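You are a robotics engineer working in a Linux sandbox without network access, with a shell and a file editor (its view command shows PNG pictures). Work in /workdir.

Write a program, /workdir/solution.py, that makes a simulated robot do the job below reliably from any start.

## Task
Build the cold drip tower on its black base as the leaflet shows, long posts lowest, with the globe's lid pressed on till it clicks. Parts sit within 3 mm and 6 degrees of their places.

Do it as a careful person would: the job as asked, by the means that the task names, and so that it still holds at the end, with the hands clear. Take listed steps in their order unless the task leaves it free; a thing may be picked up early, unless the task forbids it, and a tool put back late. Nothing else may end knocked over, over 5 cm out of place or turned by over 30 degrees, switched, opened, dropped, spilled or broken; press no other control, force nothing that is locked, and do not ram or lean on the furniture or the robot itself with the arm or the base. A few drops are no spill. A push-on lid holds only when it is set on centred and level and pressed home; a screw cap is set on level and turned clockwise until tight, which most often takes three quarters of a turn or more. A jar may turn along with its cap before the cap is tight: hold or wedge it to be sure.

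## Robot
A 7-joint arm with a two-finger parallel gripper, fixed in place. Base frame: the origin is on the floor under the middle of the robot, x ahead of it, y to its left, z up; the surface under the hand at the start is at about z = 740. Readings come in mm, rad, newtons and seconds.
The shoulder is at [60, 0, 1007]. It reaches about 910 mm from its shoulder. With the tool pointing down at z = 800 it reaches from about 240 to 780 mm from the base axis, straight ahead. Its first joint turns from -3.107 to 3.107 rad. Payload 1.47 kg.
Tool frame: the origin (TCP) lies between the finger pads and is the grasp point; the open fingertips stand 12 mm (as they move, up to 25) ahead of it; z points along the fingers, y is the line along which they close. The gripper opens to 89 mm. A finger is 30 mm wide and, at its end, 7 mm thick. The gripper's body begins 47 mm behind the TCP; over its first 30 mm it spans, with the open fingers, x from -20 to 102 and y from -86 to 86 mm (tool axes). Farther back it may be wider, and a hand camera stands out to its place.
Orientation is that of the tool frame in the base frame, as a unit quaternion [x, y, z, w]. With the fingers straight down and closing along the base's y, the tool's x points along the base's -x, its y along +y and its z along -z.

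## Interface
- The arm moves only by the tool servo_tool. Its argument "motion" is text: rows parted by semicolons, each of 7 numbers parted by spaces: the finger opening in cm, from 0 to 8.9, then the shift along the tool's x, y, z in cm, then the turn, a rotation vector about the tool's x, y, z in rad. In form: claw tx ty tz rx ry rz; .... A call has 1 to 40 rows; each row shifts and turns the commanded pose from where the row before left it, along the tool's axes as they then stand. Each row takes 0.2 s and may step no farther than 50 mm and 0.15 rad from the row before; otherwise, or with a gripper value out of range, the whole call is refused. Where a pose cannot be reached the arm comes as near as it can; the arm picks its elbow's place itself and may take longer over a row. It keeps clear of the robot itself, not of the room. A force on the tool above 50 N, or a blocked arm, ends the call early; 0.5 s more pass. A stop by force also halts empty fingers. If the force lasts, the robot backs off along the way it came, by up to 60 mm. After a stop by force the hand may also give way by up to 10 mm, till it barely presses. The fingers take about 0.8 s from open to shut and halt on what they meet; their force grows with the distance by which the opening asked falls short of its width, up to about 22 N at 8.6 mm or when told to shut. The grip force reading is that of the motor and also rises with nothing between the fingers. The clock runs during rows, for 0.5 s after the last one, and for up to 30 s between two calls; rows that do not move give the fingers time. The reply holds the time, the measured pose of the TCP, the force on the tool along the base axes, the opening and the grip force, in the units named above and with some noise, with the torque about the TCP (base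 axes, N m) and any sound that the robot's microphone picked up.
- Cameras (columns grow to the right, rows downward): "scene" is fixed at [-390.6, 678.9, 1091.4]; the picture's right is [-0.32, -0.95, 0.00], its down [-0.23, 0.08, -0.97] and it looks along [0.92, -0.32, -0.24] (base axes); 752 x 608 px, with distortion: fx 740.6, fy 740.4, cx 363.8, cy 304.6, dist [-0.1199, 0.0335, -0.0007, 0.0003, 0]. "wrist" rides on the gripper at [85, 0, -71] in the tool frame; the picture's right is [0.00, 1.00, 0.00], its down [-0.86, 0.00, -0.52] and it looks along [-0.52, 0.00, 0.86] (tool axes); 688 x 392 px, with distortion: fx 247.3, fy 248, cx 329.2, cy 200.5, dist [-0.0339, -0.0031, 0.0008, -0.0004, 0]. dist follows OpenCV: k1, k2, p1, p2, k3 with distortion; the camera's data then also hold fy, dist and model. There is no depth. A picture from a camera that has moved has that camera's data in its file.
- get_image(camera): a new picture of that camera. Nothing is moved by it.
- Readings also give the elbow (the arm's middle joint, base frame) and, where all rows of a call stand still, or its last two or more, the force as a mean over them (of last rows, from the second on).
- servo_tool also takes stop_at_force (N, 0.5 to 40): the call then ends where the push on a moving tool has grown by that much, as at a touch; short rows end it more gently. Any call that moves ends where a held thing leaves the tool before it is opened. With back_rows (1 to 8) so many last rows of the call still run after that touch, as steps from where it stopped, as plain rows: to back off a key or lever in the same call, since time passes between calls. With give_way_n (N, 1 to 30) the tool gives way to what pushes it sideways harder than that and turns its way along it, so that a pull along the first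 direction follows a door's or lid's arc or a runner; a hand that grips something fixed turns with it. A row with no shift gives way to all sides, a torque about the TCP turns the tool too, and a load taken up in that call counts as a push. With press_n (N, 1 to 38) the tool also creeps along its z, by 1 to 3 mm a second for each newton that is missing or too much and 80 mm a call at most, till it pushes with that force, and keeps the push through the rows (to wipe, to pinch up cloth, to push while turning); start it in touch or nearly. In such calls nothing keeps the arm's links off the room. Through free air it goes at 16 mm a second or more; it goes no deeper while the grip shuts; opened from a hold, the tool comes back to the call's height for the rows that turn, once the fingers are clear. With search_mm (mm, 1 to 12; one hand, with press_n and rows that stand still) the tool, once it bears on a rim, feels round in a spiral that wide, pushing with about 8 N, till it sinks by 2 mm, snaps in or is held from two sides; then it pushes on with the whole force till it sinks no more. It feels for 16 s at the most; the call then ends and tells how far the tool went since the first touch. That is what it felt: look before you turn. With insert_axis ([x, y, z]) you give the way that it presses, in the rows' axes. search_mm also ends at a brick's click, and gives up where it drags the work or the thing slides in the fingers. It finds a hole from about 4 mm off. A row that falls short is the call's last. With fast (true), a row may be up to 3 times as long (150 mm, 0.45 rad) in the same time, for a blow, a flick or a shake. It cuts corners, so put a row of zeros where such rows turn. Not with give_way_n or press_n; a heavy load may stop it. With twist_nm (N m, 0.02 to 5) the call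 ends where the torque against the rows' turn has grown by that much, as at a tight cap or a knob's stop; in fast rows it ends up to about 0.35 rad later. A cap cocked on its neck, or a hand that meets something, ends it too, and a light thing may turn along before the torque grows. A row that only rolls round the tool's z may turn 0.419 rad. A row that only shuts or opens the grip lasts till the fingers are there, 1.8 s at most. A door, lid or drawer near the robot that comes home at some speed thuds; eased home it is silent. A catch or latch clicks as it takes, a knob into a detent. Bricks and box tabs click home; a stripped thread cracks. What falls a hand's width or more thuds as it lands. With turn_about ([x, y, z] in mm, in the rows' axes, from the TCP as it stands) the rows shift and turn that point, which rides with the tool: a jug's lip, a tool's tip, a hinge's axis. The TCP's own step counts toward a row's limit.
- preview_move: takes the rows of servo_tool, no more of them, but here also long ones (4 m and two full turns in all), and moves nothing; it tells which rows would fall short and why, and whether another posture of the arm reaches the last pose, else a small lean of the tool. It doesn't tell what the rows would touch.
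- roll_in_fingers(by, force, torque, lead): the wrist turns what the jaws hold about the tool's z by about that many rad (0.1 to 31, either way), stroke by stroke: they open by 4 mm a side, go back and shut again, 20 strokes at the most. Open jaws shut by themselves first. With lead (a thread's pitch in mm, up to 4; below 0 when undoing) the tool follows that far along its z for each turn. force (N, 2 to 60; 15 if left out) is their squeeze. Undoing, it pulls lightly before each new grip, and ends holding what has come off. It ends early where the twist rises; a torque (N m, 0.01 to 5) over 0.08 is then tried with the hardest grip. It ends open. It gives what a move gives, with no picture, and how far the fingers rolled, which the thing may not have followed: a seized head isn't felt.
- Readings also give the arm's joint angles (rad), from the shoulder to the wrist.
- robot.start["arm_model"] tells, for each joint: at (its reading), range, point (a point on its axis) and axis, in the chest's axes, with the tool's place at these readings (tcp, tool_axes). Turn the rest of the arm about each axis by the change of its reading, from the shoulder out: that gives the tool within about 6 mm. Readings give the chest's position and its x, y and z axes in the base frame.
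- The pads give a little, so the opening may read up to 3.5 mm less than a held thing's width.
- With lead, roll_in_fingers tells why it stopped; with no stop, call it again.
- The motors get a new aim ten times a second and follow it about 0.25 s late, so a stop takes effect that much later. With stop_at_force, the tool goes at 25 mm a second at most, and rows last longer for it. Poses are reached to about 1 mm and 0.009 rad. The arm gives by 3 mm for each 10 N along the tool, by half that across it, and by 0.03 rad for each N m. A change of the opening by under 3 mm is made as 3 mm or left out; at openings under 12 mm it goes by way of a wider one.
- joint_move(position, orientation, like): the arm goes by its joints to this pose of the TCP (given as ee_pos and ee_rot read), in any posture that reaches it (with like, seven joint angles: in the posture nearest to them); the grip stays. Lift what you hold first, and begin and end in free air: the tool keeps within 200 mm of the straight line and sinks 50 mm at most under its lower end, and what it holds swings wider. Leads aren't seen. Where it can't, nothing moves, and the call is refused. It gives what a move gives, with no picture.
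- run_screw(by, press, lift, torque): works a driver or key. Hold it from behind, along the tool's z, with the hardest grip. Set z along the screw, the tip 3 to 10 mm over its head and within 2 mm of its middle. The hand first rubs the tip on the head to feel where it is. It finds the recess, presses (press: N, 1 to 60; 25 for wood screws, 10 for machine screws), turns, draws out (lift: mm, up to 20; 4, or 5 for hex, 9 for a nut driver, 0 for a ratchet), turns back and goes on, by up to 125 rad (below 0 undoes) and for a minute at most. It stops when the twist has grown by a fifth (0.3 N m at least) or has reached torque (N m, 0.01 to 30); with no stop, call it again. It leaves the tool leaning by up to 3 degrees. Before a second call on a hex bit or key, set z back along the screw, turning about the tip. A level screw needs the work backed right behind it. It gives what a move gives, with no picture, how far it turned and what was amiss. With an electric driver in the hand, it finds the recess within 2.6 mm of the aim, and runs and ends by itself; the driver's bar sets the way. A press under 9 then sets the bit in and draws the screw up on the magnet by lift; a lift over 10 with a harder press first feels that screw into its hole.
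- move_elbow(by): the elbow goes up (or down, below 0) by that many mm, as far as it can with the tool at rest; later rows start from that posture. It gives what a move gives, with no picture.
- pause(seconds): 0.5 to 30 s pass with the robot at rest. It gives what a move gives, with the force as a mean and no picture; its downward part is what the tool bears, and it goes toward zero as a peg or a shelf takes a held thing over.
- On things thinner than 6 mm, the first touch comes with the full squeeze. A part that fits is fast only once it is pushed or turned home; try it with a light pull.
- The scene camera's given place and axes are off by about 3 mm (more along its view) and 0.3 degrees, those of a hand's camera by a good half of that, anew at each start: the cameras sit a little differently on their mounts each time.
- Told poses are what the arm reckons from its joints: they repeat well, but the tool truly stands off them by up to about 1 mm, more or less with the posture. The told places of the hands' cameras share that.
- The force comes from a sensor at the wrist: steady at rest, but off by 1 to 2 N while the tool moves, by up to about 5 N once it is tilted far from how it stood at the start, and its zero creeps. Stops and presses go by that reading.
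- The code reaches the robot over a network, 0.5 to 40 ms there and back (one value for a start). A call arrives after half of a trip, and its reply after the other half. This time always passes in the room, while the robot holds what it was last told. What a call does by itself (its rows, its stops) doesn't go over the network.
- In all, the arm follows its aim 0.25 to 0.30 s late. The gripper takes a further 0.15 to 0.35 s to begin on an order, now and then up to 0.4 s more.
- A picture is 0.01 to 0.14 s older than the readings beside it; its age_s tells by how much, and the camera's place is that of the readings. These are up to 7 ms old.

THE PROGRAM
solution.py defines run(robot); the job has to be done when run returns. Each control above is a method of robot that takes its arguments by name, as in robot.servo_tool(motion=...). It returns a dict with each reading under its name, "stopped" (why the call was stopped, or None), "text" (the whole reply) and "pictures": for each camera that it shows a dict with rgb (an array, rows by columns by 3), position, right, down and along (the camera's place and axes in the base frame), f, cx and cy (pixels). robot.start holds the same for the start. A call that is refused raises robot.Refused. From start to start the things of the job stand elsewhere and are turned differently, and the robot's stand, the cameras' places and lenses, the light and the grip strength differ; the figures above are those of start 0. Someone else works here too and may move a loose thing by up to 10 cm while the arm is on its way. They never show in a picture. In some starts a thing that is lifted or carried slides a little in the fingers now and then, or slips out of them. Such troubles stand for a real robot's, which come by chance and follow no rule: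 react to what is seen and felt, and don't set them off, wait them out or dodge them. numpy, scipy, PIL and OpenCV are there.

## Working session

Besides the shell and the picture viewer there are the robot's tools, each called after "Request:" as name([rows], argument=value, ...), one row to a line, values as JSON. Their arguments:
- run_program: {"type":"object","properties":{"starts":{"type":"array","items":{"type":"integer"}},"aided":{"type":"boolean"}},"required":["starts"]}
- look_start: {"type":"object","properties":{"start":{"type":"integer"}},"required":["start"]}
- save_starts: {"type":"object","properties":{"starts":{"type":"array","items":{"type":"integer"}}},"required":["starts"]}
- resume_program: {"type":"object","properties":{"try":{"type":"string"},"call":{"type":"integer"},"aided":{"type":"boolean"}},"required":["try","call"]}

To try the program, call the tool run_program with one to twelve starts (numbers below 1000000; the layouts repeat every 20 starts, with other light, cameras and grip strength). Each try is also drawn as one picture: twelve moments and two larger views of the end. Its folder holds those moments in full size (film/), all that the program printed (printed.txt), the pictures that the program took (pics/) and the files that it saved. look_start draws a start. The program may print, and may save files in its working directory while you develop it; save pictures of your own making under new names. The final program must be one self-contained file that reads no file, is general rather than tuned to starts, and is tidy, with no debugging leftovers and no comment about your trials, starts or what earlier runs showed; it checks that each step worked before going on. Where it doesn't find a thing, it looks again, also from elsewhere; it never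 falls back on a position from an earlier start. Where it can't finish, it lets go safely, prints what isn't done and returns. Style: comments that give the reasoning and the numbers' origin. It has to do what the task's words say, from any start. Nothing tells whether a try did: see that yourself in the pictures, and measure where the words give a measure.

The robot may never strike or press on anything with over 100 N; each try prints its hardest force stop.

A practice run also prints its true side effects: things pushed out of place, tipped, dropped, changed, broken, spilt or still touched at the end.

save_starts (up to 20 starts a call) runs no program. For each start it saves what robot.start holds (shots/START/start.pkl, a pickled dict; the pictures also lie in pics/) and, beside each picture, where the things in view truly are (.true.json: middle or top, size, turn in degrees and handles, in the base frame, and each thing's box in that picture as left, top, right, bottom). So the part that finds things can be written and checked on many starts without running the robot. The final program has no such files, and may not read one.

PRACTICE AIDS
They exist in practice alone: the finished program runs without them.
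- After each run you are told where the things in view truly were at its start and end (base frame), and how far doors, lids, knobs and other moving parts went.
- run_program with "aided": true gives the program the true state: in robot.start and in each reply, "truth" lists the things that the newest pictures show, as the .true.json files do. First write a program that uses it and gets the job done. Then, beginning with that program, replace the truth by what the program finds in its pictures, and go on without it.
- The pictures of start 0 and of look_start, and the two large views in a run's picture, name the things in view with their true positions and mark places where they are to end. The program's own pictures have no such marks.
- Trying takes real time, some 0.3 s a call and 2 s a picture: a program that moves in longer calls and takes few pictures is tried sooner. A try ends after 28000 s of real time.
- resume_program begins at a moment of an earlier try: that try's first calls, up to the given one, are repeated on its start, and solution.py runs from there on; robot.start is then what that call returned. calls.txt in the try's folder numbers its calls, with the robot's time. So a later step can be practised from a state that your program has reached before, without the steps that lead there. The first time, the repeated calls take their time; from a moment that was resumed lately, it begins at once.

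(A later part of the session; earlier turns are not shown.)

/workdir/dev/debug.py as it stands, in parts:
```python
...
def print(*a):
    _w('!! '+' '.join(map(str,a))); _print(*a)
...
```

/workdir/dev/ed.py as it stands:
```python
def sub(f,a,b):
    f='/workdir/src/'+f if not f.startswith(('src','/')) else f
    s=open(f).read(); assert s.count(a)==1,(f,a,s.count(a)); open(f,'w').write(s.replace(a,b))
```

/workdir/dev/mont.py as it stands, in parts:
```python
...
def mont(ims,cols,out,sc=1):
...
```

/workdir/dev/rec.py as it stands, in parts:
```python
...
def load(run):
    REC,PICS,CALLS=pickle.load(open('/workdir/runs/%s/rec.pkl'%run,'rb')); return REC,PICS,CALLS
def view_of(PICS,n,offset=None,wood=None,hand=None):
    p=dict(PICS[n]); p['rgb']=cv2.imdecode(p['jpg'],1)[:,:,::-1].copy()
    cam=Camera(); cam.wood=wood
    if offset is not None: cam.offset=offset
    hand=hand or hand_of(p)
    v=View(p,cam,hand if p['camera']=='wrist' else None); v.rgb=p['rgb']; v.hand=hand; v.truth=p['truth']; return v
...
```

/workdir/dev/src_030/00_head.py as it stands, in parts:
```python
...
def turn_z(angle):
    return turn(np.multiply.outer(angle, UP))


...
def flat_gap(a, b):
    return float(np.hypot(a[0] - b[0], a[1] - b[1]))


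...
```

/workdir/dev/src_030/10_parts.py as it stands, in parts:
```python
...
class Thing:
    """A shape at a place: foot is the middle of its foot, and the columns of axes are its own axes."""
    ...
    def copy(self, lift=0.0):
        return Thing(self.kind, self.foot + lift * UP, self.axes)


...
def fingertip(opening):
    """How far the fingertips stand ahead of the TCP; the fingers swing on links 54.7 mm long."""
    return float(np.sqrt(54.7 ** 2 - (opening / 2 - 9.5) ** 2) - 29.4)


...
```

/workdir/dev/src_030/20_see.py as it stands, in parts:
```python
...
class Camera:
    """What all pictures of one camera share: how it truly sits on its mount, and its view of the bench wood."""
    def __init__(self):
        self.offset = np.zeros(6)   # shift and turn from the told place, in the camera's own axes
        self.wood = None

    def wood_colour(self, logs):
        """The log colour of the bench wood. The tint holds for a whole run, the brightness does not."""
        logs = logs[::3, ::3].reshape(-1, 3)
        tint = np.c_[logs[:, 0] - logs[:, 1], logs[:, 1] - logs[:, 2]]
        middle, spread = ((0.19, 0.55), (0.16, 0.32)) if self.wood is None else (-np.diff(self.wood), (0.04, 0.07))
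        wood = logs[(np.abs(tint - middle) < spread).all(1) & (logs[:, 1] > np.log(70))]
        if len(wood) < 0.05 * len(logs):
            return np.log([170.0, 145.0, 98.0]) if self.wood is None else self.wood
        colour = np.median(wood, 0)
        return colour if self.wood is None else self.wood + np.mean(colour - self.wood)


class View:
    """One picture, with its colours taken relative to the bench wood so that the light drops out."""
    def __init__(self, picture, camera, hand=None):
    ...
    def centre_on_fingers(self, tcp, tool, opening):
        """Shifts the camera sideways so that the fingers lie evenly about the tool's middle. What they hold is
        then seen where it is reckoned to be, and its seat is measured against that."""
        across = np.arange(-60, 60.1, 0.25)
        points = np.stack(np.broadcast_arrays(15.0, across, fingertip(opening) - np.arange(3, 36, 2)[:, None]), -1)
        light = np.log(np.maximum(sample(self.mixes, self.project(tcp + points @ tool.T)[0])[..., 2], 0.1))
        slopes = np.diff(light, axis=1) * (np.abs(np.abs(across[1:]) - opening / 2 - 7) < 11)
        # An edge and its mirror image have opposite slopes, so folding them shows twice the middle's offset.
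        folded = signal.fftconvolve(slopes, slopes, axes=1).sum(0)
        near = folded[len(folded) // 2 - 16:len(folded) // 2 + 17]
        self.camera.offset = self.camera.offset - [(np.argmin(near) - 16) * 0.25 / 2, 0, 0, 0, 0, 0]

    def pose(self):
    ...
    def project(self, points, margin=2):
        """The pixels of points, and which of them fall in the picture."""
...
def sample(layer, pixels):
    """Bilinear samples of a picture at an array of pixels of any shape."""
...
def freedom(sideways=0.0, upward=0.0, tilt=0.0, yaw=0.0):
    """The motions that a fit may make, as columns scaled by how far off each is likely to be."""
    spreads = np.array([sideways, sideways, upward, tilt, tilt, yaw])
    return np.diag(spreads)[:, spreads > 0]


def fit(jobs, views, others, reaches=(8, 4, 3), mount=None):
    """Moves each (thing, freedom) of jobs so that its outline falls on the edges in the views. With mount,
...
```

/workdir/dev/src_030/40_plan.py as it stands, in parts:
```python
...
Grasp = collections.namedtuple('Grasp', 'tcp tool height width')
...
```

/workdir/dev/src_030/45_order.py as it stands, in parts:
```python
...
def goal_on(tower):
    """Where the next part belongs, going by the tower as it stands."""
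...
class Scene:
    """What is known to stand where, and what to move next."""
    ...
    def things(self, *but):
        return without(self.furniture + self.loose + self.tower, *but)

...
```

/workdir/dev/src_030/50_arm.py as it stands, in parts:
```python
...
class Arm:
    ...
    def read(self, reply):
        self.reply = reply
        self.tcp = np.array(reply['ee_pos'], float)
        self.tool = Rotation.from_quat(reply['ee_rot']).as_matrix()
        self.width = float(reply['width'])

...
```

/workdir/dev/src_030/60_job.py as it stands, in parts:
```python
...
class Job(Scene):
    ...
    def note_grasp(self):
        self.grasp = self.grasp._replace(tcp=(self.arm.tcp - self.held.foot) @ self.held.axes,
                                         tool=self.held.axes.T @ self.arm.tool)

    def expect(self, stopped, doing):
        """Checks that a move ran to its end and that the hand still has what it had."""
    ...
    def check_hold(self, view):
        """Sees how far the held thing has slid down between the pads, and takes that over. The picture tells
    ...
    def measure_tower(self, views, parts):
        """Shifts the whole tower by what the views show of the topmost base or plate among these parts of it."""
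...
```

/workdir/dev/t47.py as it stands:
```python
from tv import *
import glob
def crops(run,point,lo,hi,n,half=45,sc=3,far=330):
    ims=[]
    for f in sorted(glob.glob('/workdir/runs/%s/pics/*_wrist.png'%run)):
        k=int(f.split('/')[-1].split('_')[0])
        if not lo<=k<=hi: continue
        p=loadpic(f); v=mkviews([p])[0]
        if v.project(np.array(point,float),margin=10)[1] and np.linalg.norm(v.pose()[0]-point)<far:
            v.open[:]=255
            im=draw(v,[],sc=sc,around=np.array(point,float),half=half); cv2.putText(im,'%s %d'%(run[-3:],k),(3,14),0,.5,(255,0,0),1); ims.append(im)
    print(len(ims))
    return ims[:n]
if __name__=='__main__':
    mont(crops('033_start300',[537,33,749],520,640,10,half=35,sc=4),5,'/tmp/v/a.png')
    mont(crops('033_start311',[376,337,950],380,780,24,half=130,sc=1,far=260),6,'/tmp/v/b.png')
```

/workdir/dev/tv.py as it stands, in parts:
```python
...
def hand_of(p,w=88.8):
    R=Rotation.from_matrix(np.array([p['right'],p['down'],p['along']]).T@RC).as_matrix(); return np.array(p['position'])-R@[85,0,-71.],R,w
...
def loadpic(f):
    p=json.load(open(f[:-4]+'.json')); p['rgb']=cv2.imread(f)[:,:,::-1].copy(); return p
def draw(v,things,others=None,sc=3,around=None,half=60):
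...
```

View /tmp/v/a.png

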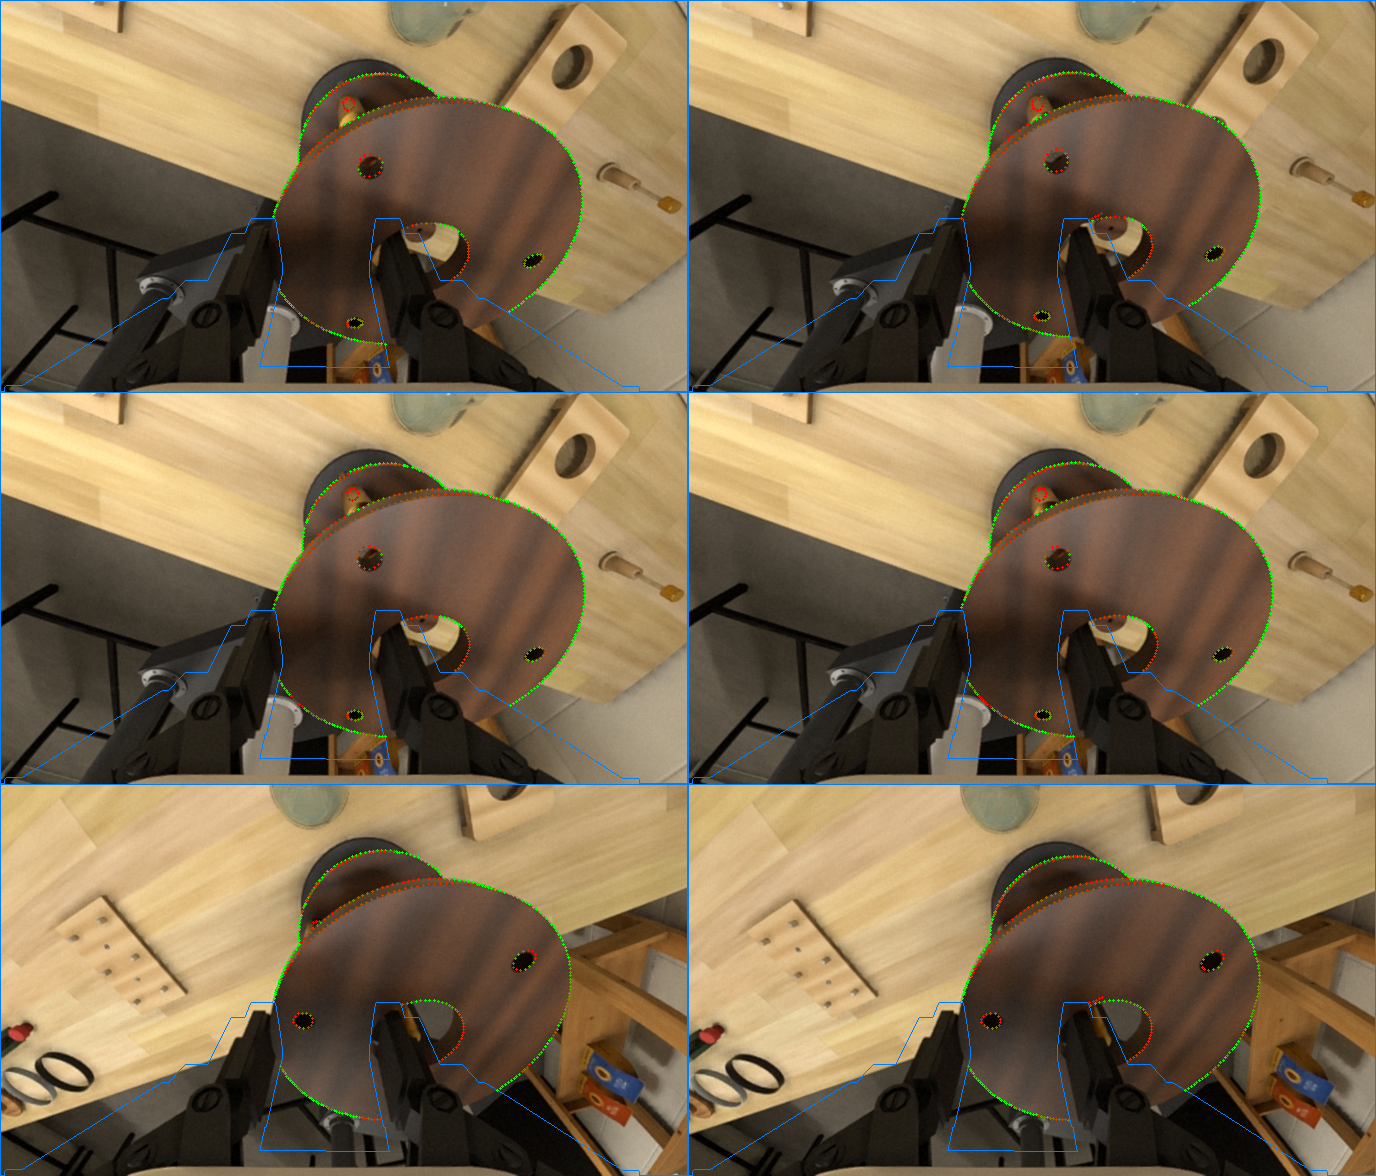

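```bash
cd /workdir/dev; cat > t50.py <<'E'
from t47 import *
run='033_start311'
fs=sorted(glob.glob('/workdir/runs/%s/pics/*_wrist.png'%run)); ks=[int(f.split('/')[-1][:3]) for f in fs]
P={k:loadpic(f) for k,f in zip(ks,fs)}
cam=Camera(); cam.wood=np.median([View(P[k],cam).wood for k in ks[4:12]],0)
def V(k,w=88.8):
    v=View(P[k],cam,hand_of(P[k],w)); v.rgb=P[k]['rgb']; return v
F=[Thing('base',[376,337,740],turn_z(np.radians(99))),Thing('plate',[215,475,740],turn_z(np.radians(53))),Thing('plate',[494,570,740],turn_z(np.radians(223)))]
vs=[V(k) for k in ks[4:15]]
fit([(t,freedom(3,0,0,.05)) for t in F],vs,F,(5,3,3),mount=freedom(1.2,2.5,.003,.003))
class A: pass
j=Job.__new__(Job); Scene.__init__(j); j.arm=A(); j.held=None; j.misses=0; j.leaned=False
def log(tag,t=None,**k): print('  ',tag,{a:np.round(b,2) for a,b in k.items() if a not in('view','trial')}, k['trial'].foot if 'trial' in k else '', k['trial'].axis, '%.1f'%np.degrees(k['trial'].yaw))
j.log=log
j.tower=[F[0]]
while len(j.tower)<12: j.tower.append(goal_on(j.tower))
print([k for k in ks if 330<k<500])
ims=[]
def hold(k,new):
    tcp,tool,_=hand_of(P[k]); j.arm.tcp,j.arm.tool,j.arm.width=tcp,tool,52
    if new:
        held=min([Thing('plate',tcp+tool@[0,s*44,fingertip(53.7)+1.5],turn_z(np.radians(98.5))) for s in (1,-1)],key=lambda t:flat_gap(t.foot,F[0].foot))
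        j.held=held; j.grasp=Grasp(0,0,6.5,53.7); j.note_grasp()
    j.expect(None,'')
    v=V(k,52); v.centre_on_fingers(tcp,tool,52); print(k,'cam',cam.offset[0],'held',j.held.foot)
    j.check_hold(v); j.measure_tower([v],j.tower)
    ims.append(draw(v,[j.held,j.tower[5]],j.things()+[j.held],sc=2,around=j.held.middle+[0,0,-20],half=170))
hold(376,1); j.misses=1; hold(420,0)
j.held=None; j.tower.append(goal_on(j.tower)); vs=[V(k) for k in (446,449,451)]
j.measure_tower(vs,j.tower[:-1]); j.tower.pop(); j.misses=0
hold(460,1); j.misses=1; hold(496,0)
mont(ims,2,'/tmp/v/a.png')
E
python3 t50.py
```

```text
[338, 341, 349, 352, 354, 356, 360, 362, 364, 366, 368, 374, 376, 420, 444, 446, 449, 451, 453, 458, 460, 496]
376 cam 1.5036495410521762 held [375.8  336.3  977.71]
   hold {'slide': np.float64(0.0), 'swing': np.float64(0.0), 'there': np.float64(0.6)} [375.8  336.3  977.71] [0. 0. 1.] 98.1
   tower {'support': np.float64(0.52), 'moved': array([0.03, 0.38, 0.  ])} [376.02 336.33 852.  ] [0. 0. 1.] 98.6
420 cam 1.0036495410521762 held [374.05 336.76 977.36]
   hold {'slide': np.float64(6.0), 'swing': np.float64(0.0), 'there': np.float64(0.67)} [374.11 336.97 971.32] [0.01 0.01 1.  ] 97.3
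   tower {'support': np.float64(0.48), 'moved': array([-0.61,  0.15,  0.  ])} [375.41 336.49 852.  ] [0. 0. 1.] 98.6
   tower {'support': np.float64(0.47), 'moved': array([ 0.32, -0.24,  0.  ])} [375.72 336.25 852.  ] [0. 0. 1.] 98.6
460 cam 1.3786495410521762 held [371.41 337.03 978.16]
   hold {'slide': np.float64(0.0), 'swing': np.float64(0.0), 'there': np.float64(0.59)} [371.41 337.03 978.16] [ 0. -0.  1.] 98.1
   tower {'support': np.float64(0.51), 'moved': array([0.01, 0.27, 0.  ])} [375.73 336.53 852.  ] [0. 0. 1.] 98.6
496 cam 1.5036495410521762 held [371.82 336.29 977.66]
   hold {'slide': np.float64(0.0), 'swing': np.float64(0.0), 'there': np.float64(0.58)} [372.01 336.76 978.3 ] [ 0. -0.  1.] 98.1
   tower {'support': np.float64(0.51), 'moved': array([-0.  , -0.13,  0.  ])} [375.73 336.4  852.  ] [0. 0. 1.] 98.6
```

View /tmp/v/a.png

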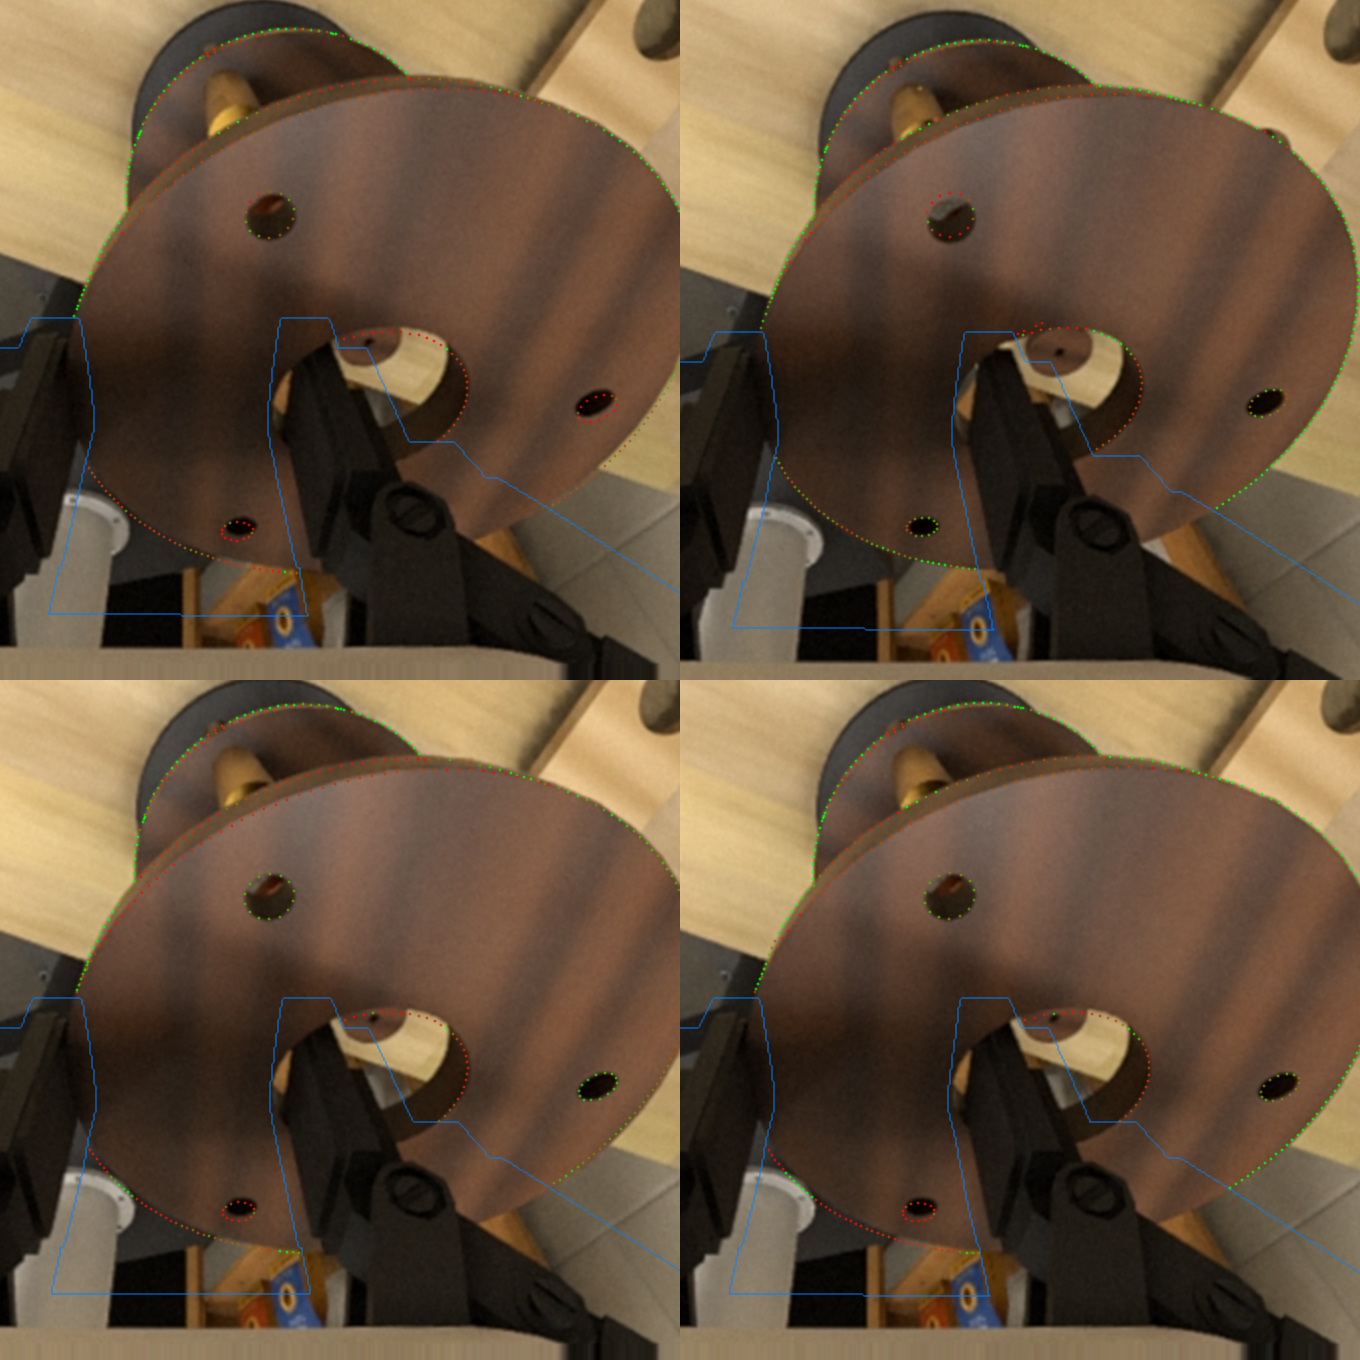

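```bash
cd /workdir/dev; cat > t51.py <<'E'
exec(open('t50.py').read().split('class A')[0])
off=cam.offset.copy(); print(off)
for k in (376,420,460,496,655,687):
    tcp,tool,_=hand_of(P[k]); row=[]
    for w in (50,51,52,53,54):
        r=[]
        for d in (-2,-1,0,1,2):
            cam.offset=off+[d,0,0,0,0,0]; v=V(k,w); v.centre_on_fingers(tcp,tool,w); r.append('%5.1f'%(cam.offset[0]-off[0]))
        row.append(''.join(r))
    print(k,' |'.join(row))
E
python3 t51.py; grep -h "gripped plate" ../runs/024_*/log.txt | head -5; grep -l "" ../runs/*/log.txt | wc -l; cat debug.py
```

```text
[ 1.63  0.34 -0.25 -0.    0.   -0.  ]
376  -3.8 -2.4 -0.1 -0.1  0.0 | -3.8 -2.4 -0.1 -0.1  0.0 | -3.8 -2.4 -0.1 -0.1  0.0 | -3.8 -2.4 -0.1 -0.1  0.0 | -3.8 -2.4 -0.1 -0.1  0.0
420  -3.9 -2.4 -0.8 -0.6  4.0 | -3.9 -2.4 -0.6 -0.6  4.0 | -3.9 -2.4 -0.6 -0.6  4.0 | -3.9 -2.4 -0.6 -0.5  3.9 | -3.9 -2.4 -0.6 -0.5  3.9
460  -3.8 -0.2 -0.2 -0.2  0.0 | -3.8 -0.2 -0.2 -0.1  0.0 | -3.8 -0.2 -0.2 -0.1  0.0 | -3.8 -2.4 -0.2 -0.2  0.0 | -3.8 -2.4 -0.2 -0.2  0.0
496  -3.8 -0.1 -0.1 -0.1  0.0 | -3.8 -0.1 -0.1 -0.1  0.0 | -3.8 -0.1 -0.1 -0.1  0.0 | -3.8 -2.4 -0.1 -0.1  0.0 | -3.8 -2.4 -0.1 -0.1  0.0
655  -4.0 -0.4 -0.4 -0.4  0.0 | -4.0 -0.4 -0.4 -0.4  0.0 | -4.0 -0.4 -0.4 -0.4  0.0 | -0.4 -0.4 -0.4 -0.4  0.0 | -0.2 -0.4 -0.4 -0.2  0.0
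687  -0.4 -0.4 -0.4 -0.4  0.0 | -0.4 -0.4 -0.4 -0.4  0.0 | -0.4 -0.4 -0.4 -0.4  0.0 | -0.4 -0.4 -0.4 -0.4  0.0 | -0.4 -0.4 -0.4 -0.4  0.0
  97 gripped plate  F[0.1 0.1 0.3] w53.6
  119 gripped plate  F[ 0.  -0.6  1.4] w53.6
  236 gripped plate  F[ 0.2 -0.1  0.9] w53.3
  121 gripped plate  F[-0.4 -0.5  0.5] w53.1
  315 gripped plate  F[ 0.5  0.3 -0.8] w53.1
105


# ======== development wrapper
import pickle as _pk, time as _time
np.set_printoptions(precision=1, suppress=True, linewidth=200)
_N={'tower base':'base','small carafe':'carafe','long post':'long post','short post':'short post','tower plate':'plate','grounds cylinder':'cylinder','filter disc':'disc','drip spreader':'spreader','water globe':'globe','globe lid':'lid','drip valve rod':'rod'}
class _Spy:
    def __init__(s,r): s.r=r; s.start=r.start; s.Refused=r.Refused; s.n=0; s.truth=[]; s.pic=0
    def __getattr__(s,name):
        def call(**k):
            out=getattr(s.r,name)(**k); s.n+=1
            _CALLS.append((s.n,name,{a:(b if a!='motion' else b.count(';')+1) for a,b in k.items()},{a:b for a,b in out.items() if a not in('pictures','truth','text')}))
            if name=='get_image':
                s.pic=s.n
                pic=dict(out['pictures'][k['camera']]); pic['jpg']=cv2.imencode('.jpg',pic.pop('rgb')[:,:,::-1].copy(),[cv2.IMWRITE_JPEG_QUALITY,95,cv2.IMWRITE_JPEG_SAMPLING_FACTOR,cv2.IMWRITE_JPEG_SAMPLING_FACTOR_444])[1]
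                pic['camera']=k['camera']; pic['hand']=(out.get('ee_pos'),out.get('ee_rot'),out.get('width')); pic['truth']=out.get('truth'); _PICS[s.n]=pic
                if 'truth' in out: t=out['truth']; s.truth=t['things'] if isinstance(t,dict) else t
            else:
                if out.get('heard'): _w('    HEARD %d %s'%(s.n,out['heard']))
                if out.get('stopped') and 'as much as was asked' not in out['stopped']: _w('    STOP %d %s'%(s.n,out['stopped'][:150]))
            return out
        return call
_L=[]; _REC=[]; _PICS={}; _CALLS=[]
def _w(t): _L.append(t); open('log.txt','a').write(t+'\n')
def _err(job,thing):
    c=[t for t in job.arm.robot.truth if _N.get(t['name'])==thing.kind]
    if not c: return ''
    mid=thing.middle+(6*UP if thing.kind=='base' else 0)
    t=min(c,key=lambda t:np.linalg.norm(mid-t['centre']))
    y=' yaw %.1f'%np.degrees(wrap(thing.yaw-np.radians(t['yaw']+90),np.radians(120))) if thing.kind in('base','plate') else ''
    return ' ERR%s tilt %.0f/%d%s'%(mid-t['centre'],np.degrees(thing.tilt),t['tilt'],y)
def _log(job,tag,thing=None,view=None,trial=None,quiet=False,**k):
    if quiet: return
    if tag=='found': k['at']=thing.middle
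    if tag=='plan': k['cam']=job.arm.camera.offset[:3]; k['t']=job.arm.reply['clock']; k['cpu']=_time.process_time()
    txt=' '.join('%s %s'%(a,('%.2f'%b if isinstance(b,float) else b)) for a,b in k.items())
    if view is not None: txt+=_err(job,thing)+(' TRIAL'+_err(job,trial) if trial else '')
    if tag in('touch','search','press','gripped'): txt+=' F%s w%.1f'%(np.array(job.arm.reply['wrist_force']),job.arm.width)
    _w('%s%d %s %s %s'%('' if tag=='plan' else '  ',job.arm.robot.n,tag,thing.kind if thing else '',txt))
    if view is not None:
        dump=lambda t:(t.kind,t.foot.copy(),t.axes.copy())
        _REC.append(dict(tag=tag,pic=job.arm.robot.pic,thing=dump(thing),things=[dump(t) for t in job.things()],held=job.held and dump(job.held),hand=(job.arm.tcp,job.arm.tool,job.arm.width),offset=job.arm.camera.offset,wood=job.arm.camera.wood,truth=job.arm.robot.truth))
Job.log=_log
_run=run; _print=print
def print(*a):
    _w('!! '+' '.join(map(str,a))); _print(*a)
def run(robot):
    t0=_time.time()
    try: _run(_Spy(robot))
    finally: _pk.dump((_REC,_PICS,_CALLS),open('rec.pkl','wb')); _w('real time %.0f cpu %.0f'%(_time.time()-t0,_time.process_time()))
```

```bash
cd /workdir/dev; cat rec.py; cat > t52.py <<'E'
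from rec import *
import glob,pickle,os
out={}
for d in sorted(glob.glob('/workdir/runs/*/rec.pkl')):
    run=d.split('/')[-2]
    if int(run[:3])<10: continue
    try: REC,PICS,CALLS=load(run)
    except Exception as e: continue
    R=[r for r in REC if r['tag']=='tower' and r['held']]
    if len(R)<8: continue
    off0=[r for r in REC if r['tag']=='found'][0]['offset']; wood=REC[-1]['wood']
    rows=[]
    for r in R:
        v=view_of(PICS,r['pic'],off0,wood); tcp,tool,w=r['hand']
        across=np.arange(-60,60.1,0.25)
        points=np.stack(np.broadcast_arrays(15.0,across,fingertip(w)-np.arange(3,36,2)[:,None]),-1)
        light=np.log(np.maximum(sample(v.mixes,v.project(tcp+points@tool.T)[0])[...,2],0.1))
        rows.append((r['held'][0],w,r['offset'][0]-off0[0],light.astype(np.float32),r['pic']))
    out[run]=rows
    if len(out)<28: print(run,' '.join('%s%.1f'%(k[0][:2],k[2]) for k in rows[:22]))
pickle.dump(out,open('/tmp/fold.pkl','wb')); print(len(out))
D={}
for run,rows in out.items():
    m=np.median([r[2] for r in rows])
    for r in rows: D.setdefault(r[0],[]).append(r[2]-m)
for k,v in D.items(): print(k,len(v),np.percentile(v,[0,2,10,50,90,98,100]))
print(np.percentile([np.median([r[2] for r in rows]) for rows in out.values()],[0,5,25,50,75,95,100]))
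E
python3 t52.py
```

```text
from tv import *
def load(run):
    REC,PICS,CALLS=pickle.load(open('/workdir/runs/%s/rec.pkl'%run,'rb')); return REC,PICS,CALLS
def view_of(PICS,n,offset=None,wood=None,hand=None):
    p=dict(PICS[n]); p['rgb']=cv2.imdecode(p['jpg'],1)[:,:,::-1].copy()
    cam=Camera(); cam.wood=wood
    if offset is not None: cam.offset=offset
    hand=hand or hand_of(p)
    v=View(p,cam,hand if p['camera']=='wrist' else None); v.rgb=p['rgb']; v.hand=hand; v.truth=p['truth']; return v
def calls(CALLS,a,b):
    for n,name,k,o in CALLS:
        if a<=n<=b: print(n,name,k,'t',o.get('clock'),o.get('ee_pos'),'F',o.get('wrist_force'),'w',o.get('width'),'ff',o.get('finger_force'),o.get('heard') or '',(o.get('stopped') or '')[:60])Traceback (most recent call last):
  File "/workdir/dev/t52.py", line 11, in <module>
    off0=[r for r in REC if r['tag']=='found'][0]['offset']; wood=REC[-1]['wood']
         ~~~~~~~~~~~~~~~~~~~~~~~~~~~~~~~~~~~~~^^^
IndexError: list index out of range
```

```bash
cd /workdir/dev; sed -i "s/if len(R)<8: continue/if len(R)<8 or REC[0]['tag']!='found': continue/" t52.py; python3 t52.py
```

```text
014_start0 ca0.5 lo0.9 lo0.9 lo0.9 pl1.1 cy1.1 di0.9 sp1.2 sh1.0 sh0.6 sh0.9 pl1.0 gl1.0 li1.0 ro0.8
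014_start11 ca0.0 lo0.1 lo0.0 lo-0.4 pl0.1 cy0.2 di-0.1 di-0.1 di0.1 sp-0.2 sh-0.2 sh0.0 sh-0.4 pl0.1 gl-0.1 li-0.2 ro0.0
014_start13 ca0.1 lo0.1 lo0.1 lo0.4 pl0.0 cy0.0 di0.2 sp0.4 sh0.0 sh0.2 sh0.1 pl0.1 gl0.1 li0.2 ro0.1
014_start14 ca-1.1 lo-1.1 lo-0.9 lo-0.9 pl-0.9 cy-1.0 di-0.9 sp-0.9 sh-1.1 sh-1.0 sh-0.8 pl-1.0 gl-1.1 li-0.9 ro-1.4
014_start17 ca-0.1 lo-0.2 lo-0.5 lo-0.4 pl-0.2 cy-0.2 di-0.1 sp-0.2 sh-1.0 sh0.0 sh-0.2 pl-0.2 gl-0.4 gl-0.2 li-0.5 ro-0.4
014_start18 ca0.4 lo0.5 lo0.1 lo0.2 pl0.4 cy0.2 di0.5 sp0.2 sh0.0 sh0.8 sh0.1 pl0.6 gl0.2 gl0.2 li0.4 ro0.5
014_start19 ca-1.2 lo-1.0 lo-1.1 lo-1.2 pl-1.1 cy-1.0 di-1.0 sp-1.0 sh-1.0 sh-1.1 sh-0.5 pl-0.9 gl-1.0 li-1.0 ro-1.4
014_start2 ca-1.0 lo-0.9 lo-0.9 lo-1.0 pl-0.5 cy-0.8 cy-0.8 di-0.8 sp-0.6 sh-1.0 sh-0.6 sh-0.1 pl-0.9 gl-0.8 li-0.9 ro-0.5
014_start3 ca-1.4 lo-1.0 lo-0.6 lo-1.2 pl-1.0 cy-0.9 di-0.9 sp-0.9 sh-1.1 sh-1.1 sh-0.5 pl-1.6 gl-1.2 li-0.5 ro-1.4
014_start4 ca0.1 lo0.0 lo0.1 lo0.1 pl-0.2 cy-0.1 di-0.4 sp0.0 sh-0.2 sh0.1 sh-0.9 pl0.2 gl-0.1 li-0.1 ro-0.1
014_start5 ca-0.8 lo-0.6 lo-0.9 lo-0.8 pl-1.0 cy-0.8 di-0.6 sp-0.5 sh-0.8 sh-1.0 sh-0.6 pl-0.6 gl-0.9 li-0.8 ro-0.8
015_start12 ca-0.8 lo-0.5 lo-0.9 lo-0.5 pl-0.8 cy-0.6 di-0.2 sp-0.6 sh-0.4 sh-0.9 sh-0.9 pl-1.0 gl-0.8 li-0.8 ro-0.8
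015_start21 ca-1.1 lo-1.1 lo-1.1 lo-0.9 pl-1.1 cy-0.8 di-1.2 sp-1.1 sh-0.1 sh-1.1 sh-1.0 pl-1.0 gl-0.9 li-1.1 ro-1.0
015_start22 ca-0.5 lo-0.1 lo0.0 lo0.0 pl0.1 cy-0.2 di0.1 sp0.0 sh-0.4 sh0.0 sh0.1 pl-1.0 gl-0.1 li0.0 ro0.0
015_start26 ca-0.9 lo-0.5 lo-0.8 lo-1.1 pl-1.1 cy-0.9 di-1.0 sp-0.8 sh-1.4 sh-1.1 sh-0.4 pl-0.9 gl-0.8 li-0.8 ro-1.1
015_start27 ca-0.9 lo-1.1 lo-0.9 lo-1.0 pl-0.5 cy-0.8 di-1.0 sp-0.8 sh-0.8 sh-0.9 sh-1.2 pl-0.6 gl-1.0 li-1.0 ro-1.1
015_start28 ca0.6 lo0.5 lo0.4 lo0.7 pl0.7 cy0.5 di0.7 sp0.4 sh-0.0 sh0.5 sh0.7 pl0.5 gl0.6 li0.1 ro0.7
015_start29 ca0.2 lo-0.2 lo0.1 lo-0.1 pl0.2 cy0.1 di0.0 sp-0.1 sh0.0 sh0.0 sh-0.2 pl0.2 gl-0.1 li-0.1 ro0.1
015_start3 ca-1.1 lo-0.6 lo-0.9 lo-1.0 pl-0.9 cy-0.8 di-1.0 sp-1.2 sh-0.8 sh-0.8 sh-0.4 pl-1.5 gl-1.0 gl-0.6 li-0.9 ro-0.8
015_start35 ca-0.1 lo-0.4 lo-0.4 lo-0.1 pl0.1 cy0.0 di-0.1 sp-0.1 sh0.2 sh-0.5 sh-0.5 pl-2.1 gl-0.2 li-0.1 ro-0.1
015_start36 ca-0.4 lo-0.6 lo-1.0 lo-0.8 pl-1.1 cy-1.1 di-0.6 sp-0.8 sh-1.0 sh-0.5 sh-1.1 pl-0.6 gl-1.1 li-1.1 ro-0.5
015_start37 ca-0.6 lo-0.9 lo-0.5 lo-0.8 pl-0.5 cy-0.5 di-0.5 sp-0.5 sh-0.5 sh-1.0 sh-0.9 pl-0.5 gl-0.6 li-0.4 ro-0.6
017_start26 ca-1.1 lo-0.6 lo-0.9 lo-1.4 pl-1.0 cy-0.9 di-1.1 sp-0.9 sh-0.9 sh-1.5 sh-0.6 pl-0.9 gl-0.9 li-0.9 ro-1.4
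017_start28 ca0.5 lo0.6 lo0.6 lo0.6 pl0.9 cy0.6 di0.8 sp0.6 sh0.2 sh0.4 sh1.0 pl0.9 gl0.5 li0.4 ro0.5
017_start30 ca-0.6 lo-0.5 lo-0.4 lo-0.4 pl-0.4 cy-0.2 di-0.1 sp-0.4 sh-0.4 sh-0.5 sh-0.6 pl-0.6 gl-0.6 li-0.8 ro-0.1
017_start35 ca-0.2 lo-0.5 lo-0.1 lo-0.2 pl0.0 cy-0.2 di0.0 sp0.1 sh0.0 sh-0.1 sh-0.2 pl-1.9 gl-0.1 li0.1 ro-0.4
017_start43 ca-0.5 lo-0.5 lo-0.4 lo-0.4 pl-0.2 cy-0.1 di-0.5 sp-0.4 sh-0.2 sh-0.5 sh0.0 pl-1.5 gl-0.6 gl0.0 li-0.4 ro-0.5
67
carafe 68 [-0.5  -0.5  -0.25  0.    0.21  0.46  0.63]
long post 206 [-0.88 -0.49 -0.25  0.    0.25  0.38  0.88]
plate 140 [-2.   -1.23 -0.25  0.03  0.38  0.77  2.12]
cylinder 72 [-0.5  -0.38 -0.25  0.    0.25  0.38  1.62]
disc 68 [-0.25 -0.25 -0.12  0.    0.25  0.33  0.5 ]
spreader 65 [-0.38 -0.34 -0.19  0.    0.2   0.34  0.38]
short post 195 [-0.75 -0.52 -0.38  0.    0.38  0.62  1.  ]
globe 67 [-0.5  -0.35 -0.25  0.    0.25  0.38  0.38]
lid 59 [-0.38 -0.38 -0.25  0.    0.25  0.38  0.5 ]
rod 51 [-0.75 -0.5  -0.38  0.    0.25  0.38  0.38]
[-1.56 -1.12 -0.88 -0.5   0.    0.5   1.12]
```

```bash
cd /workdir; python3 - <<'E'
import sys; sys.path.insert(0,'dev')
from ed import sub
f='src/20_see.py'
sub(f,"""        self.wood = None

    def wood_colour(self, logs):
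        \"\"\"The log colour of the bench wood. The tint holds for a whole run, the brightness does not.\"\"\"
        logs = logs[::3, ::3].reshape(-1, 3)
        tint = np.c_[logs[:, 0] - logs[:, 1], logs[:, 1] - logs[:, 2]]
        middle, spread = ((0.19, 0.55), (0.16, 0.32)) if self.wood is None else (-np.diff(self.wood), (0.04, 0.07))
        wood = logs[(np.abs(tint - middle) < spread).all(1) & (logs[:, 1] > np.log(70))]
        if len(wood) < 0.05 * len(logs):
            return np.log([170.0, 145.0, 98.0]) if self.wood is None else self.wood
        colour = np.median(wood, 0)
        return colour if self.wood is None else self.wood + np.mean(colour - self.wood)
""","""        self.sideways = []          # each measure of the first of those numbers that the fingers have given
        self.wood = None

    def wood_colour(self, logs):
        \"\"\"The log colour of the bench wood. The tint holds for a whole run, the brightness does not. Until it is
        known it is the commonest tint of the light surfaces ahead of the fingers, whatever the camera's cast.\"\"\"
        logs = logs[:len(logs) // 2 if self.wood is None else None:3, ::3].reshape(-1, 3)
        tint, spread = -np.diff(logs), np.array([0.04, 0.07])   # the planks differ by this much
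        if self.wood is None:
            trials = tint[::len(tint) // 200]
            middle = trials[np.argmax((np.abs(tint - trials[:, None]) < spread).all(-1) @ np.exp(2 * logs[:, 1]))]
            return np.median(logs[(np.abs(tint - middle) < 2 * spread).all(1)], 0)
        wood = logs[(np.abs(tint + np.diff(self.wood)) < spread).all(1) & (logs[:, 1] > np.log(70))]
        return self.wood + (np.mean(np.median(wood, 0) - self.wood) if len(wood) > 0.05 * len(logs) else 0)
""")
sub(f,"""        then seen where it is reckoned to be, and its seat is measured against that.\"\"\"""",
"""        then seen where it is reckoned to be, and its seat is measured against that. The edges of a held part can
        mislead a single picture by 2 mm, so the median over all pictures so far is taken.\"\"\"""")
sub(f,"""        self.camera.offset = self.camera.offset - [(np.argmin(near) - 16) * 0.25 / 2, 0, 0, 0, 0, 0]
""","""        camera = self.camera
        camera.sideways.append(camera.offset[0] - (np.argmin(near) - 16) * 0.25 / 2)
        camera.offset = np.r_[np.median(camera.sideways), camera.offset[1:]]
""")
E
cat src/[0-9]*.py > dev/sol.py; cd dev; cat > t53.py <<'E'
from tv import *
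seen,out=pickle.load(open('/tmp/tints.pkl','rb'))
E=[];bad=[]
for n,fs in seen.items():
    cam=Camera(); W=np.array([View(loadpic(f),cam).wood for f in fs[1:12]])
    e=-np.diff(W)-np.array(out[n][:2])-0.005; E.append(e)
    b=[(i,np.round(e[i],2).tolist()) for i in range(11) if (np.abs(e[i])>[.035,.07]).any()]
    if b: print(n,b)
print(np.percentile(np.array(E).reshape(-1,2),[1,10,50,90,99],axis=0)*100)
E
python3 t53.py; cat mkresume.py; grep -l "180" ../runs/02*/log.txt | head -0; grep -H "found \(lid\|spreader\).*tilt 1[678][0-9]/1" ../runs/*/log.txt | cut -c1-170
```

```text
17 [(9, [-0.05, -0.16])]
100 [(7, [-0.08, -0.2]), (8, [-0.07, -0.21])]
101 [(7, [-0.08, -0.16]), (8, [-0.08, -0.2])]
102 [(8, [-0.08, -0.21])]
103 [(6, [-0.07, -0.15]), (7, [-0.07, -0.18]), (8, [-0.07, -0.15])]
104 [(7, [-0.06, -0.15]), (8, [-0.07, -0.16])]
105 [(6, [-0.09, -0.18]), (7, [-0.09, -0.2]), (8, [-0.08, -0.19])]
106 [(6, [-0.09, -0.17]), (7, [-0.09, -0.17]), (8, [-0.1, -0.2])]
107 [(8, [-0.08, -0.19])]
108 [(7, [-0.08, -0.18]), (8, [-0.09, -0.22])]
109 [(6, [-0.08, -0.2]), (7, [-0.09, -0.23]), (8, [-0.08, -0.22])]
110 [(7, [-0.07, -0.18]), (8, [-0.08, -0.21])]
111 [(8, [-0.08, -0.2])]
112 [(7, [-0.07, -0.13]), (8, [-0.08, -0.16])]
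113 [(4, [-0.01, -0.07]), (5, [-0.06, -0.16]), (6, [-0.06, -0.17]), (7, [-0.07, -0.21]), (8, [-0.07, -0.17])]
114 [(7, [-0.08, -0.17]), (8, [-0.08, -0.2])]
115 [(6, [-0.08, -0.16]), (7, [-0.09, -0.16]), (8, [-0.09, -0.19])]
116 [(7, [-0.07, -0.18]), (8, [-0.06, -0.12])]
117 [(8, [-0.07, -0.17])]
119 [(7, [-0.05, -0.16])]
0 [(6, [-0.06, -0.19]), (7, [-0.06, -0.16])]
1 [(6, [-0.08, -0.18]), (7, [-0.08, -0.2])]
10 [(6, [-0.07, -0.17]), (7, [-0.07, -0.2])]
15 [(5, [-0.07, -0.16]), (6, [-0.07, -0.17]), (7, [-0.08, -0.21])]
16 [(6, [-0.07, -0.16]), (7, [-0.06, -0.14])]
2 [(7, [-0.06, -0.14])]
3 [(6, [-0.06, -0.16]), (7, [-0.06, -0.15])]
4 [(7, [-0.07, -0.14])]
6 [(3, [-0.07, -0.16])]
7 [(7, [-0.06, -0.14])]
8 [(6, [-0.07, -0.16]), (7, [-0.08, -0.19])]
9 [(6, [-0.08, -0.18]), (7, [-0.08, -0.19])]
11 [(10, [-0.08, -0.18])]
12 [(9, [-0.07, -0.14]), (10, [-0.08, -0.15])]
13 [(9, [-0.05, -0.16]), (10, [-0.05, -0.13])]
14 [(9, [-0.08, -0.16]), (10, [-0.07, -0.17])]
19 [(9, [-0.07, -0.15])]
21 [(9, [-0.08, -0.16]), (10, [-0.09, -0.2])]
22 [(10, [-0.07, -0.16])]
26 [(9, [-0.07, -0.13]), (10, [-0.07, -0.15])]
27 [(10, [-0.08, -0.17])]
28 [(9, [-0.08, -0.18]), (10, [-0.08, -0.21])]
29 [(9, [-0.08, -0.16]), (10, [-0.08, -0.15])]
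35 [(8, [-0.08, -0.14]), (9, [-0.07, -0.13]), (10, [-0.08, -0.14])]
36 [(9, [-0.07, -0.17]), (10, [-0.07, -0.14])]
30 [(9, [-0.07, -0.18]), (10, [-0.08, -0.19])]
43 [(9, [-0.08, -0.17]), (10, [-0.08, -0.15])]
44 [(10, [-0.07, -0.12])]
45 [(8, [-0.09, -0.18]), (9, [-0.09, -0.2]), (10, [-0.09, -0.21])]
47 [(10, [-0.07, -0.13])]
50 [(9, [-0.08, -0.19]), (10, [-0.09, -0.22])]
53 [(9, [-0.06, -0.11]), (10, [-0.07, -0.1])]
54 [(9, [-0.07, -0.16]), (10, [-0.06, -0.16])]
200 [(9, [-0.08, -0.16]), (10, [-0.08, -0.18])]
201 [(9, [-0.07, -0.16]), (10, [-0.08, -0.18])]
202 [(10, [-0.08, -0.16])]
203 [(9, [-0.06, -0.18]), (10, [-0.06, -0.15])]
204 [(9, [-0.06, -0.11]), (10, [-0.06, -0.13])]
205 [(8, [-0.07, -0.13]), (9, [-0.08, -0.17]), (10, [-0.09, -0.19])]
206 [(9, [-0.07, -0.15]), (10, [-0.08, -0.17])]
207 [(10, [-0.06, -0.14])]
208 [(9, [-0.08, -0.19]), (10, [-0.09, -0.22])]
209 [(9, [-0.08, -0.16]), (10, [-0.08, -0.18])]
210 [(9, [-0.07, -0.17]), (10, [-0.08, -0.18])]
211 [(10, [-0.08, -0.17])]
220 [(9, [-0.08, -0.17]), (10, [-0.08, -0.18])]
221 [(9, [-0.07, -0.16]), (10, [-0.08, -0.2])]
222 [(10, [-0.07, -0.15])]
223 [(9, [-0.06, -0.13]), (10, [-0.05, -0.11])]
224 [(10, [-0.07, -0.11])]
225 [(8, [-0.09, -0.2]), (9, [-0.09, -0.2]), (10, [-0.09, -0.21])]
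226 [(9, [-0.08, -0.17]), (10, [-0.08, -0.2])]
231 [(10, [-0.08, -0.19])]
232 [(9, [-0.08, -0.14]), (10, [-0.09, -0.16])]
233 [(9, [-0.05, -0.13]), (10, [-0.06, -0.11])]
234 [(9, [-0.07, -0.17]), (10, [-0.07, -0.19])]
235 [(8, [-0.07, -0.18]), (9, [-0.08, -0.17]), (10, [-0.08, -0.21])]
240 [(9, [-0.07, -0.17]), (10, [-0.07, -0.16])]
241 [(9, [-0.08, -0.16]), (10, [-0.08, -0.19])]
242 [(10, [-0.07, -0.14])]
243 [(9, [-0.07, -0.14]), (10, [-0.07, -0.11])]
244 [(10, [-0.06, -0.14])]
245 [(8, [-0.07, -0.18]), (9, [-0.08, -0.2]), (10, [-0.08, -0.21])]
246 [(9, [-0.07, -0.14]), (10, [-0.08, -0.17])]
247 [(10, [-0.05, -0.13])]
248 [(9, [-0.07, -0.18]), (10, [-0.08, -0.2])]
249 [(9, [-0.08, -0.16]), (10, [-0.08, -0.17])]
250 [(9, [-0.08, -0.19]), (10, [-0.08, -0.22])]
251 [(10, [-0.08, -0.19])]
260 [(9, [-0.08, -0.18]), (10, [-0.07, -0.18])]
261 [(9, [-0.08, -0.15]), (10, [-0.09, -0.19])]
262 [(10, [-0.06, -0.12])]
263 [(9, [-0.07, -0.17]), (10, [-0.06, -0.16])]
272 [(9, [-0.07, -0.17]), (10, [-0.08, -0.17])]
273 [(10, [-0.05, -0.14])]
274 [(9, [-0.09, -0.16]), (10, [-0.09, -0.17])]
275 [(8, [-0.07, -0.12]), (9, [-0.08, -0.13]), (10, [-0.09, -0.16])]
276 [(9, [-0.07, -0.18]), (10, [-0.06, -0.15])]
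279 [(9, [-0.05, -0.13])]
280 [(9, [-0.08, -0.17]), (10, [-0.06, -0.16])]
281 [(9, [-0.08, -0.17]), (10, [-0.09, -0.19])]
283 [(9, [-0.06, -0.19]), (10, [-0.06, -0.15])]
284 [(9, [-0.04, -0.1]), (10, [-0.06, -0.12])]
286 [(9, [-0.07, -0.13]), (10, [-0.08, -0.16])]
287 [(10, [-0.06, -0.12])]
288 [(9, [-0.07, -0.16]), (10, [-0.08, -0.2])]
291 [(10, [-0.07, -0.15])]
292 [(9, [-0.08, -0.17]), (10, [-0.08, -0.17])]
299 [(9, [-0.07, -0.15])]
300 [(9, [-0.08, -0.16]), (10, [-0.07, -0.18])]
301 [(9, [-0.08, -0.16]), (10, [-0.09, -0.19])]
303 [(9, [-0.07, -0.15]), (10, [-0.07, -0.13])]
304 [(10, [-0.05, -0.13])]
305 [(8, [-0.09, -0.17]), (9, [-0.09, -0.19]), (10, [-0.09, -0.2])]
306 [(9, [-0.08, -0.15]), (10, [-0.08, -0.17])]
307 [(10, [-0.08, -0.15])]
308 [(9, [-0.07, -0.15]), (10, [-0.08, -0.18])]
309 [(9, [-0.08, -0.17]), (10, [-0.08, -0.18])]
310 [(9, [-0.08, -0.16]), (10, [-0.08, -0.2])]
311 [(10, [-0.08, -0.17])]
[[ -8.84 -20.61]
 [ -7.12 -15.86]
 [ -0.28   0.14]
 [  0.47   3.18]
 [  1.12   5.36]]
# appends a wrapper that takes up the job right after a recorded drop
from rec import *
import re,base64,zlib
S={}
for spec in sys.argv[1:]:
    run,kind,*nth=spec.split(':'); nth=int(nth[0]) if nth else -1
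    R,P,C=load(run); L=open('/workdir/runs/%s/log.txt'%run).read().splitlines(); last=0; ends=[]
    for l in L:
        t=l.split()
        if t and t[0].isdigit(): last=int(t[0])
        if 'the %s slipped out'%kind in l: ends.append(last)
    n=ends[nth]; r=[r for r in R if r['pic']<=n][-1]
    m,o=[(m,o) for m,_,_,o in C if m>n and 'ee_pos' in o and (o.get('stopped') or o['width']>0 and m==n+1 or 0)][0]
    # the call at which it left the hand
    cand=[(m,o) for m,name,k,o in C if m>n and name!='get_image']
    print(run,kind,'after',n,[(m,o['ee_pos'],o['width'],(o.get('stopped') or '')[:30]) for m,o in cand[:3]])
    m,o=next(((m,o) for m,o in cand[:3] if o.get('heard') or o.get('stopped')),cand[0])
    vs=[view_of(P,k,r['offset'],r['wood']) for k in sorted(P)[3:11]]
    base=[t for t in r['things'] if t[0]=='base'][0]; bearing=to_polar(base[1],DOWN)[1]
    grid=bench_map(SHOULDER+480*level(bearing),680); bench=find_bench(vs,grid); wood=bench&(round_mean(vote(vs,'wood',grid),8)>0.6)
    S[round(o['clock'],1)]=dict(run=run,things=[(k,f.tolist(),a.tolist()) for k,f,a in r['things']],offset=r['offset'].tolist(),wood=np.asarray(r['wood']).tolist(),bearing=float(bearing),bench=np.packbits(bench).tobytes(),woody=np.packbits(wood).tobytes())
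    print('   resume at call',m,'clock',o['clock'])
blob=base64.b64encode(zlib.compress(pickle.dumps(S,2))).decode()
open('/workdir/dev/resumer.py','w').write('''

# ======== takes up the job after a recorded drop
import base64 as _b64, zlib as _zl
_S=_pk.loads(_zl.decompress(_b64.b64decode(%r)))
def _survey(job):
    s=_S[min(_S,key=lambda t:abs(t-job.arm.reply['clock']))]; _w('resumed '+s['run'])
    T=[Thing(*t) for t in s['things']]; job.furniture=[t for t in T if t.shape.stuff=='wood']; rest=[t for t in T if t.shape.stuff!='wood']
    i=[t.kind for t in rest].index('base'); job.loose,job.tower=rest[:i],rest[i:]
    job.arm.camera.offset=np.array(s['offset']); job.arm.camera.wood=np.array(s['wood']); job.bearing=s['bearing']
    job.grid=bench_map(SHOULDER+480*level(job.bearing),680); sh=job.grid.shape[:2]
    job.bench,wood=(np.unpackbits(np.frombuffer(s[k],np.uint8))[:sh[0]*sh[1]].reshape(sh)>0 for k in('bench','woody'))
    job.bare=np.dstack([job.grid,CELL*ndimage.distance_transform_edt(wood)])[::4,::4].reshape(-1,4)
    job.clicked=job.tower[-1].kind=='lid'; job.strewn=job.foreseen=True; job.lost_at=np.r_[job.arm.tcp[:2],BENCH+20]; job._stop=len(job.tower)+1
_work=Job.work_on
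def _work_on(job):
    if len(job.tower)>=job._stop and not job.held and job.lost_at is None: job.setbacks=99; raise Trouble('enough')
    return _work(job)
Job.survey=_survey; Job.work_on=_work_on
'''%blob)
```

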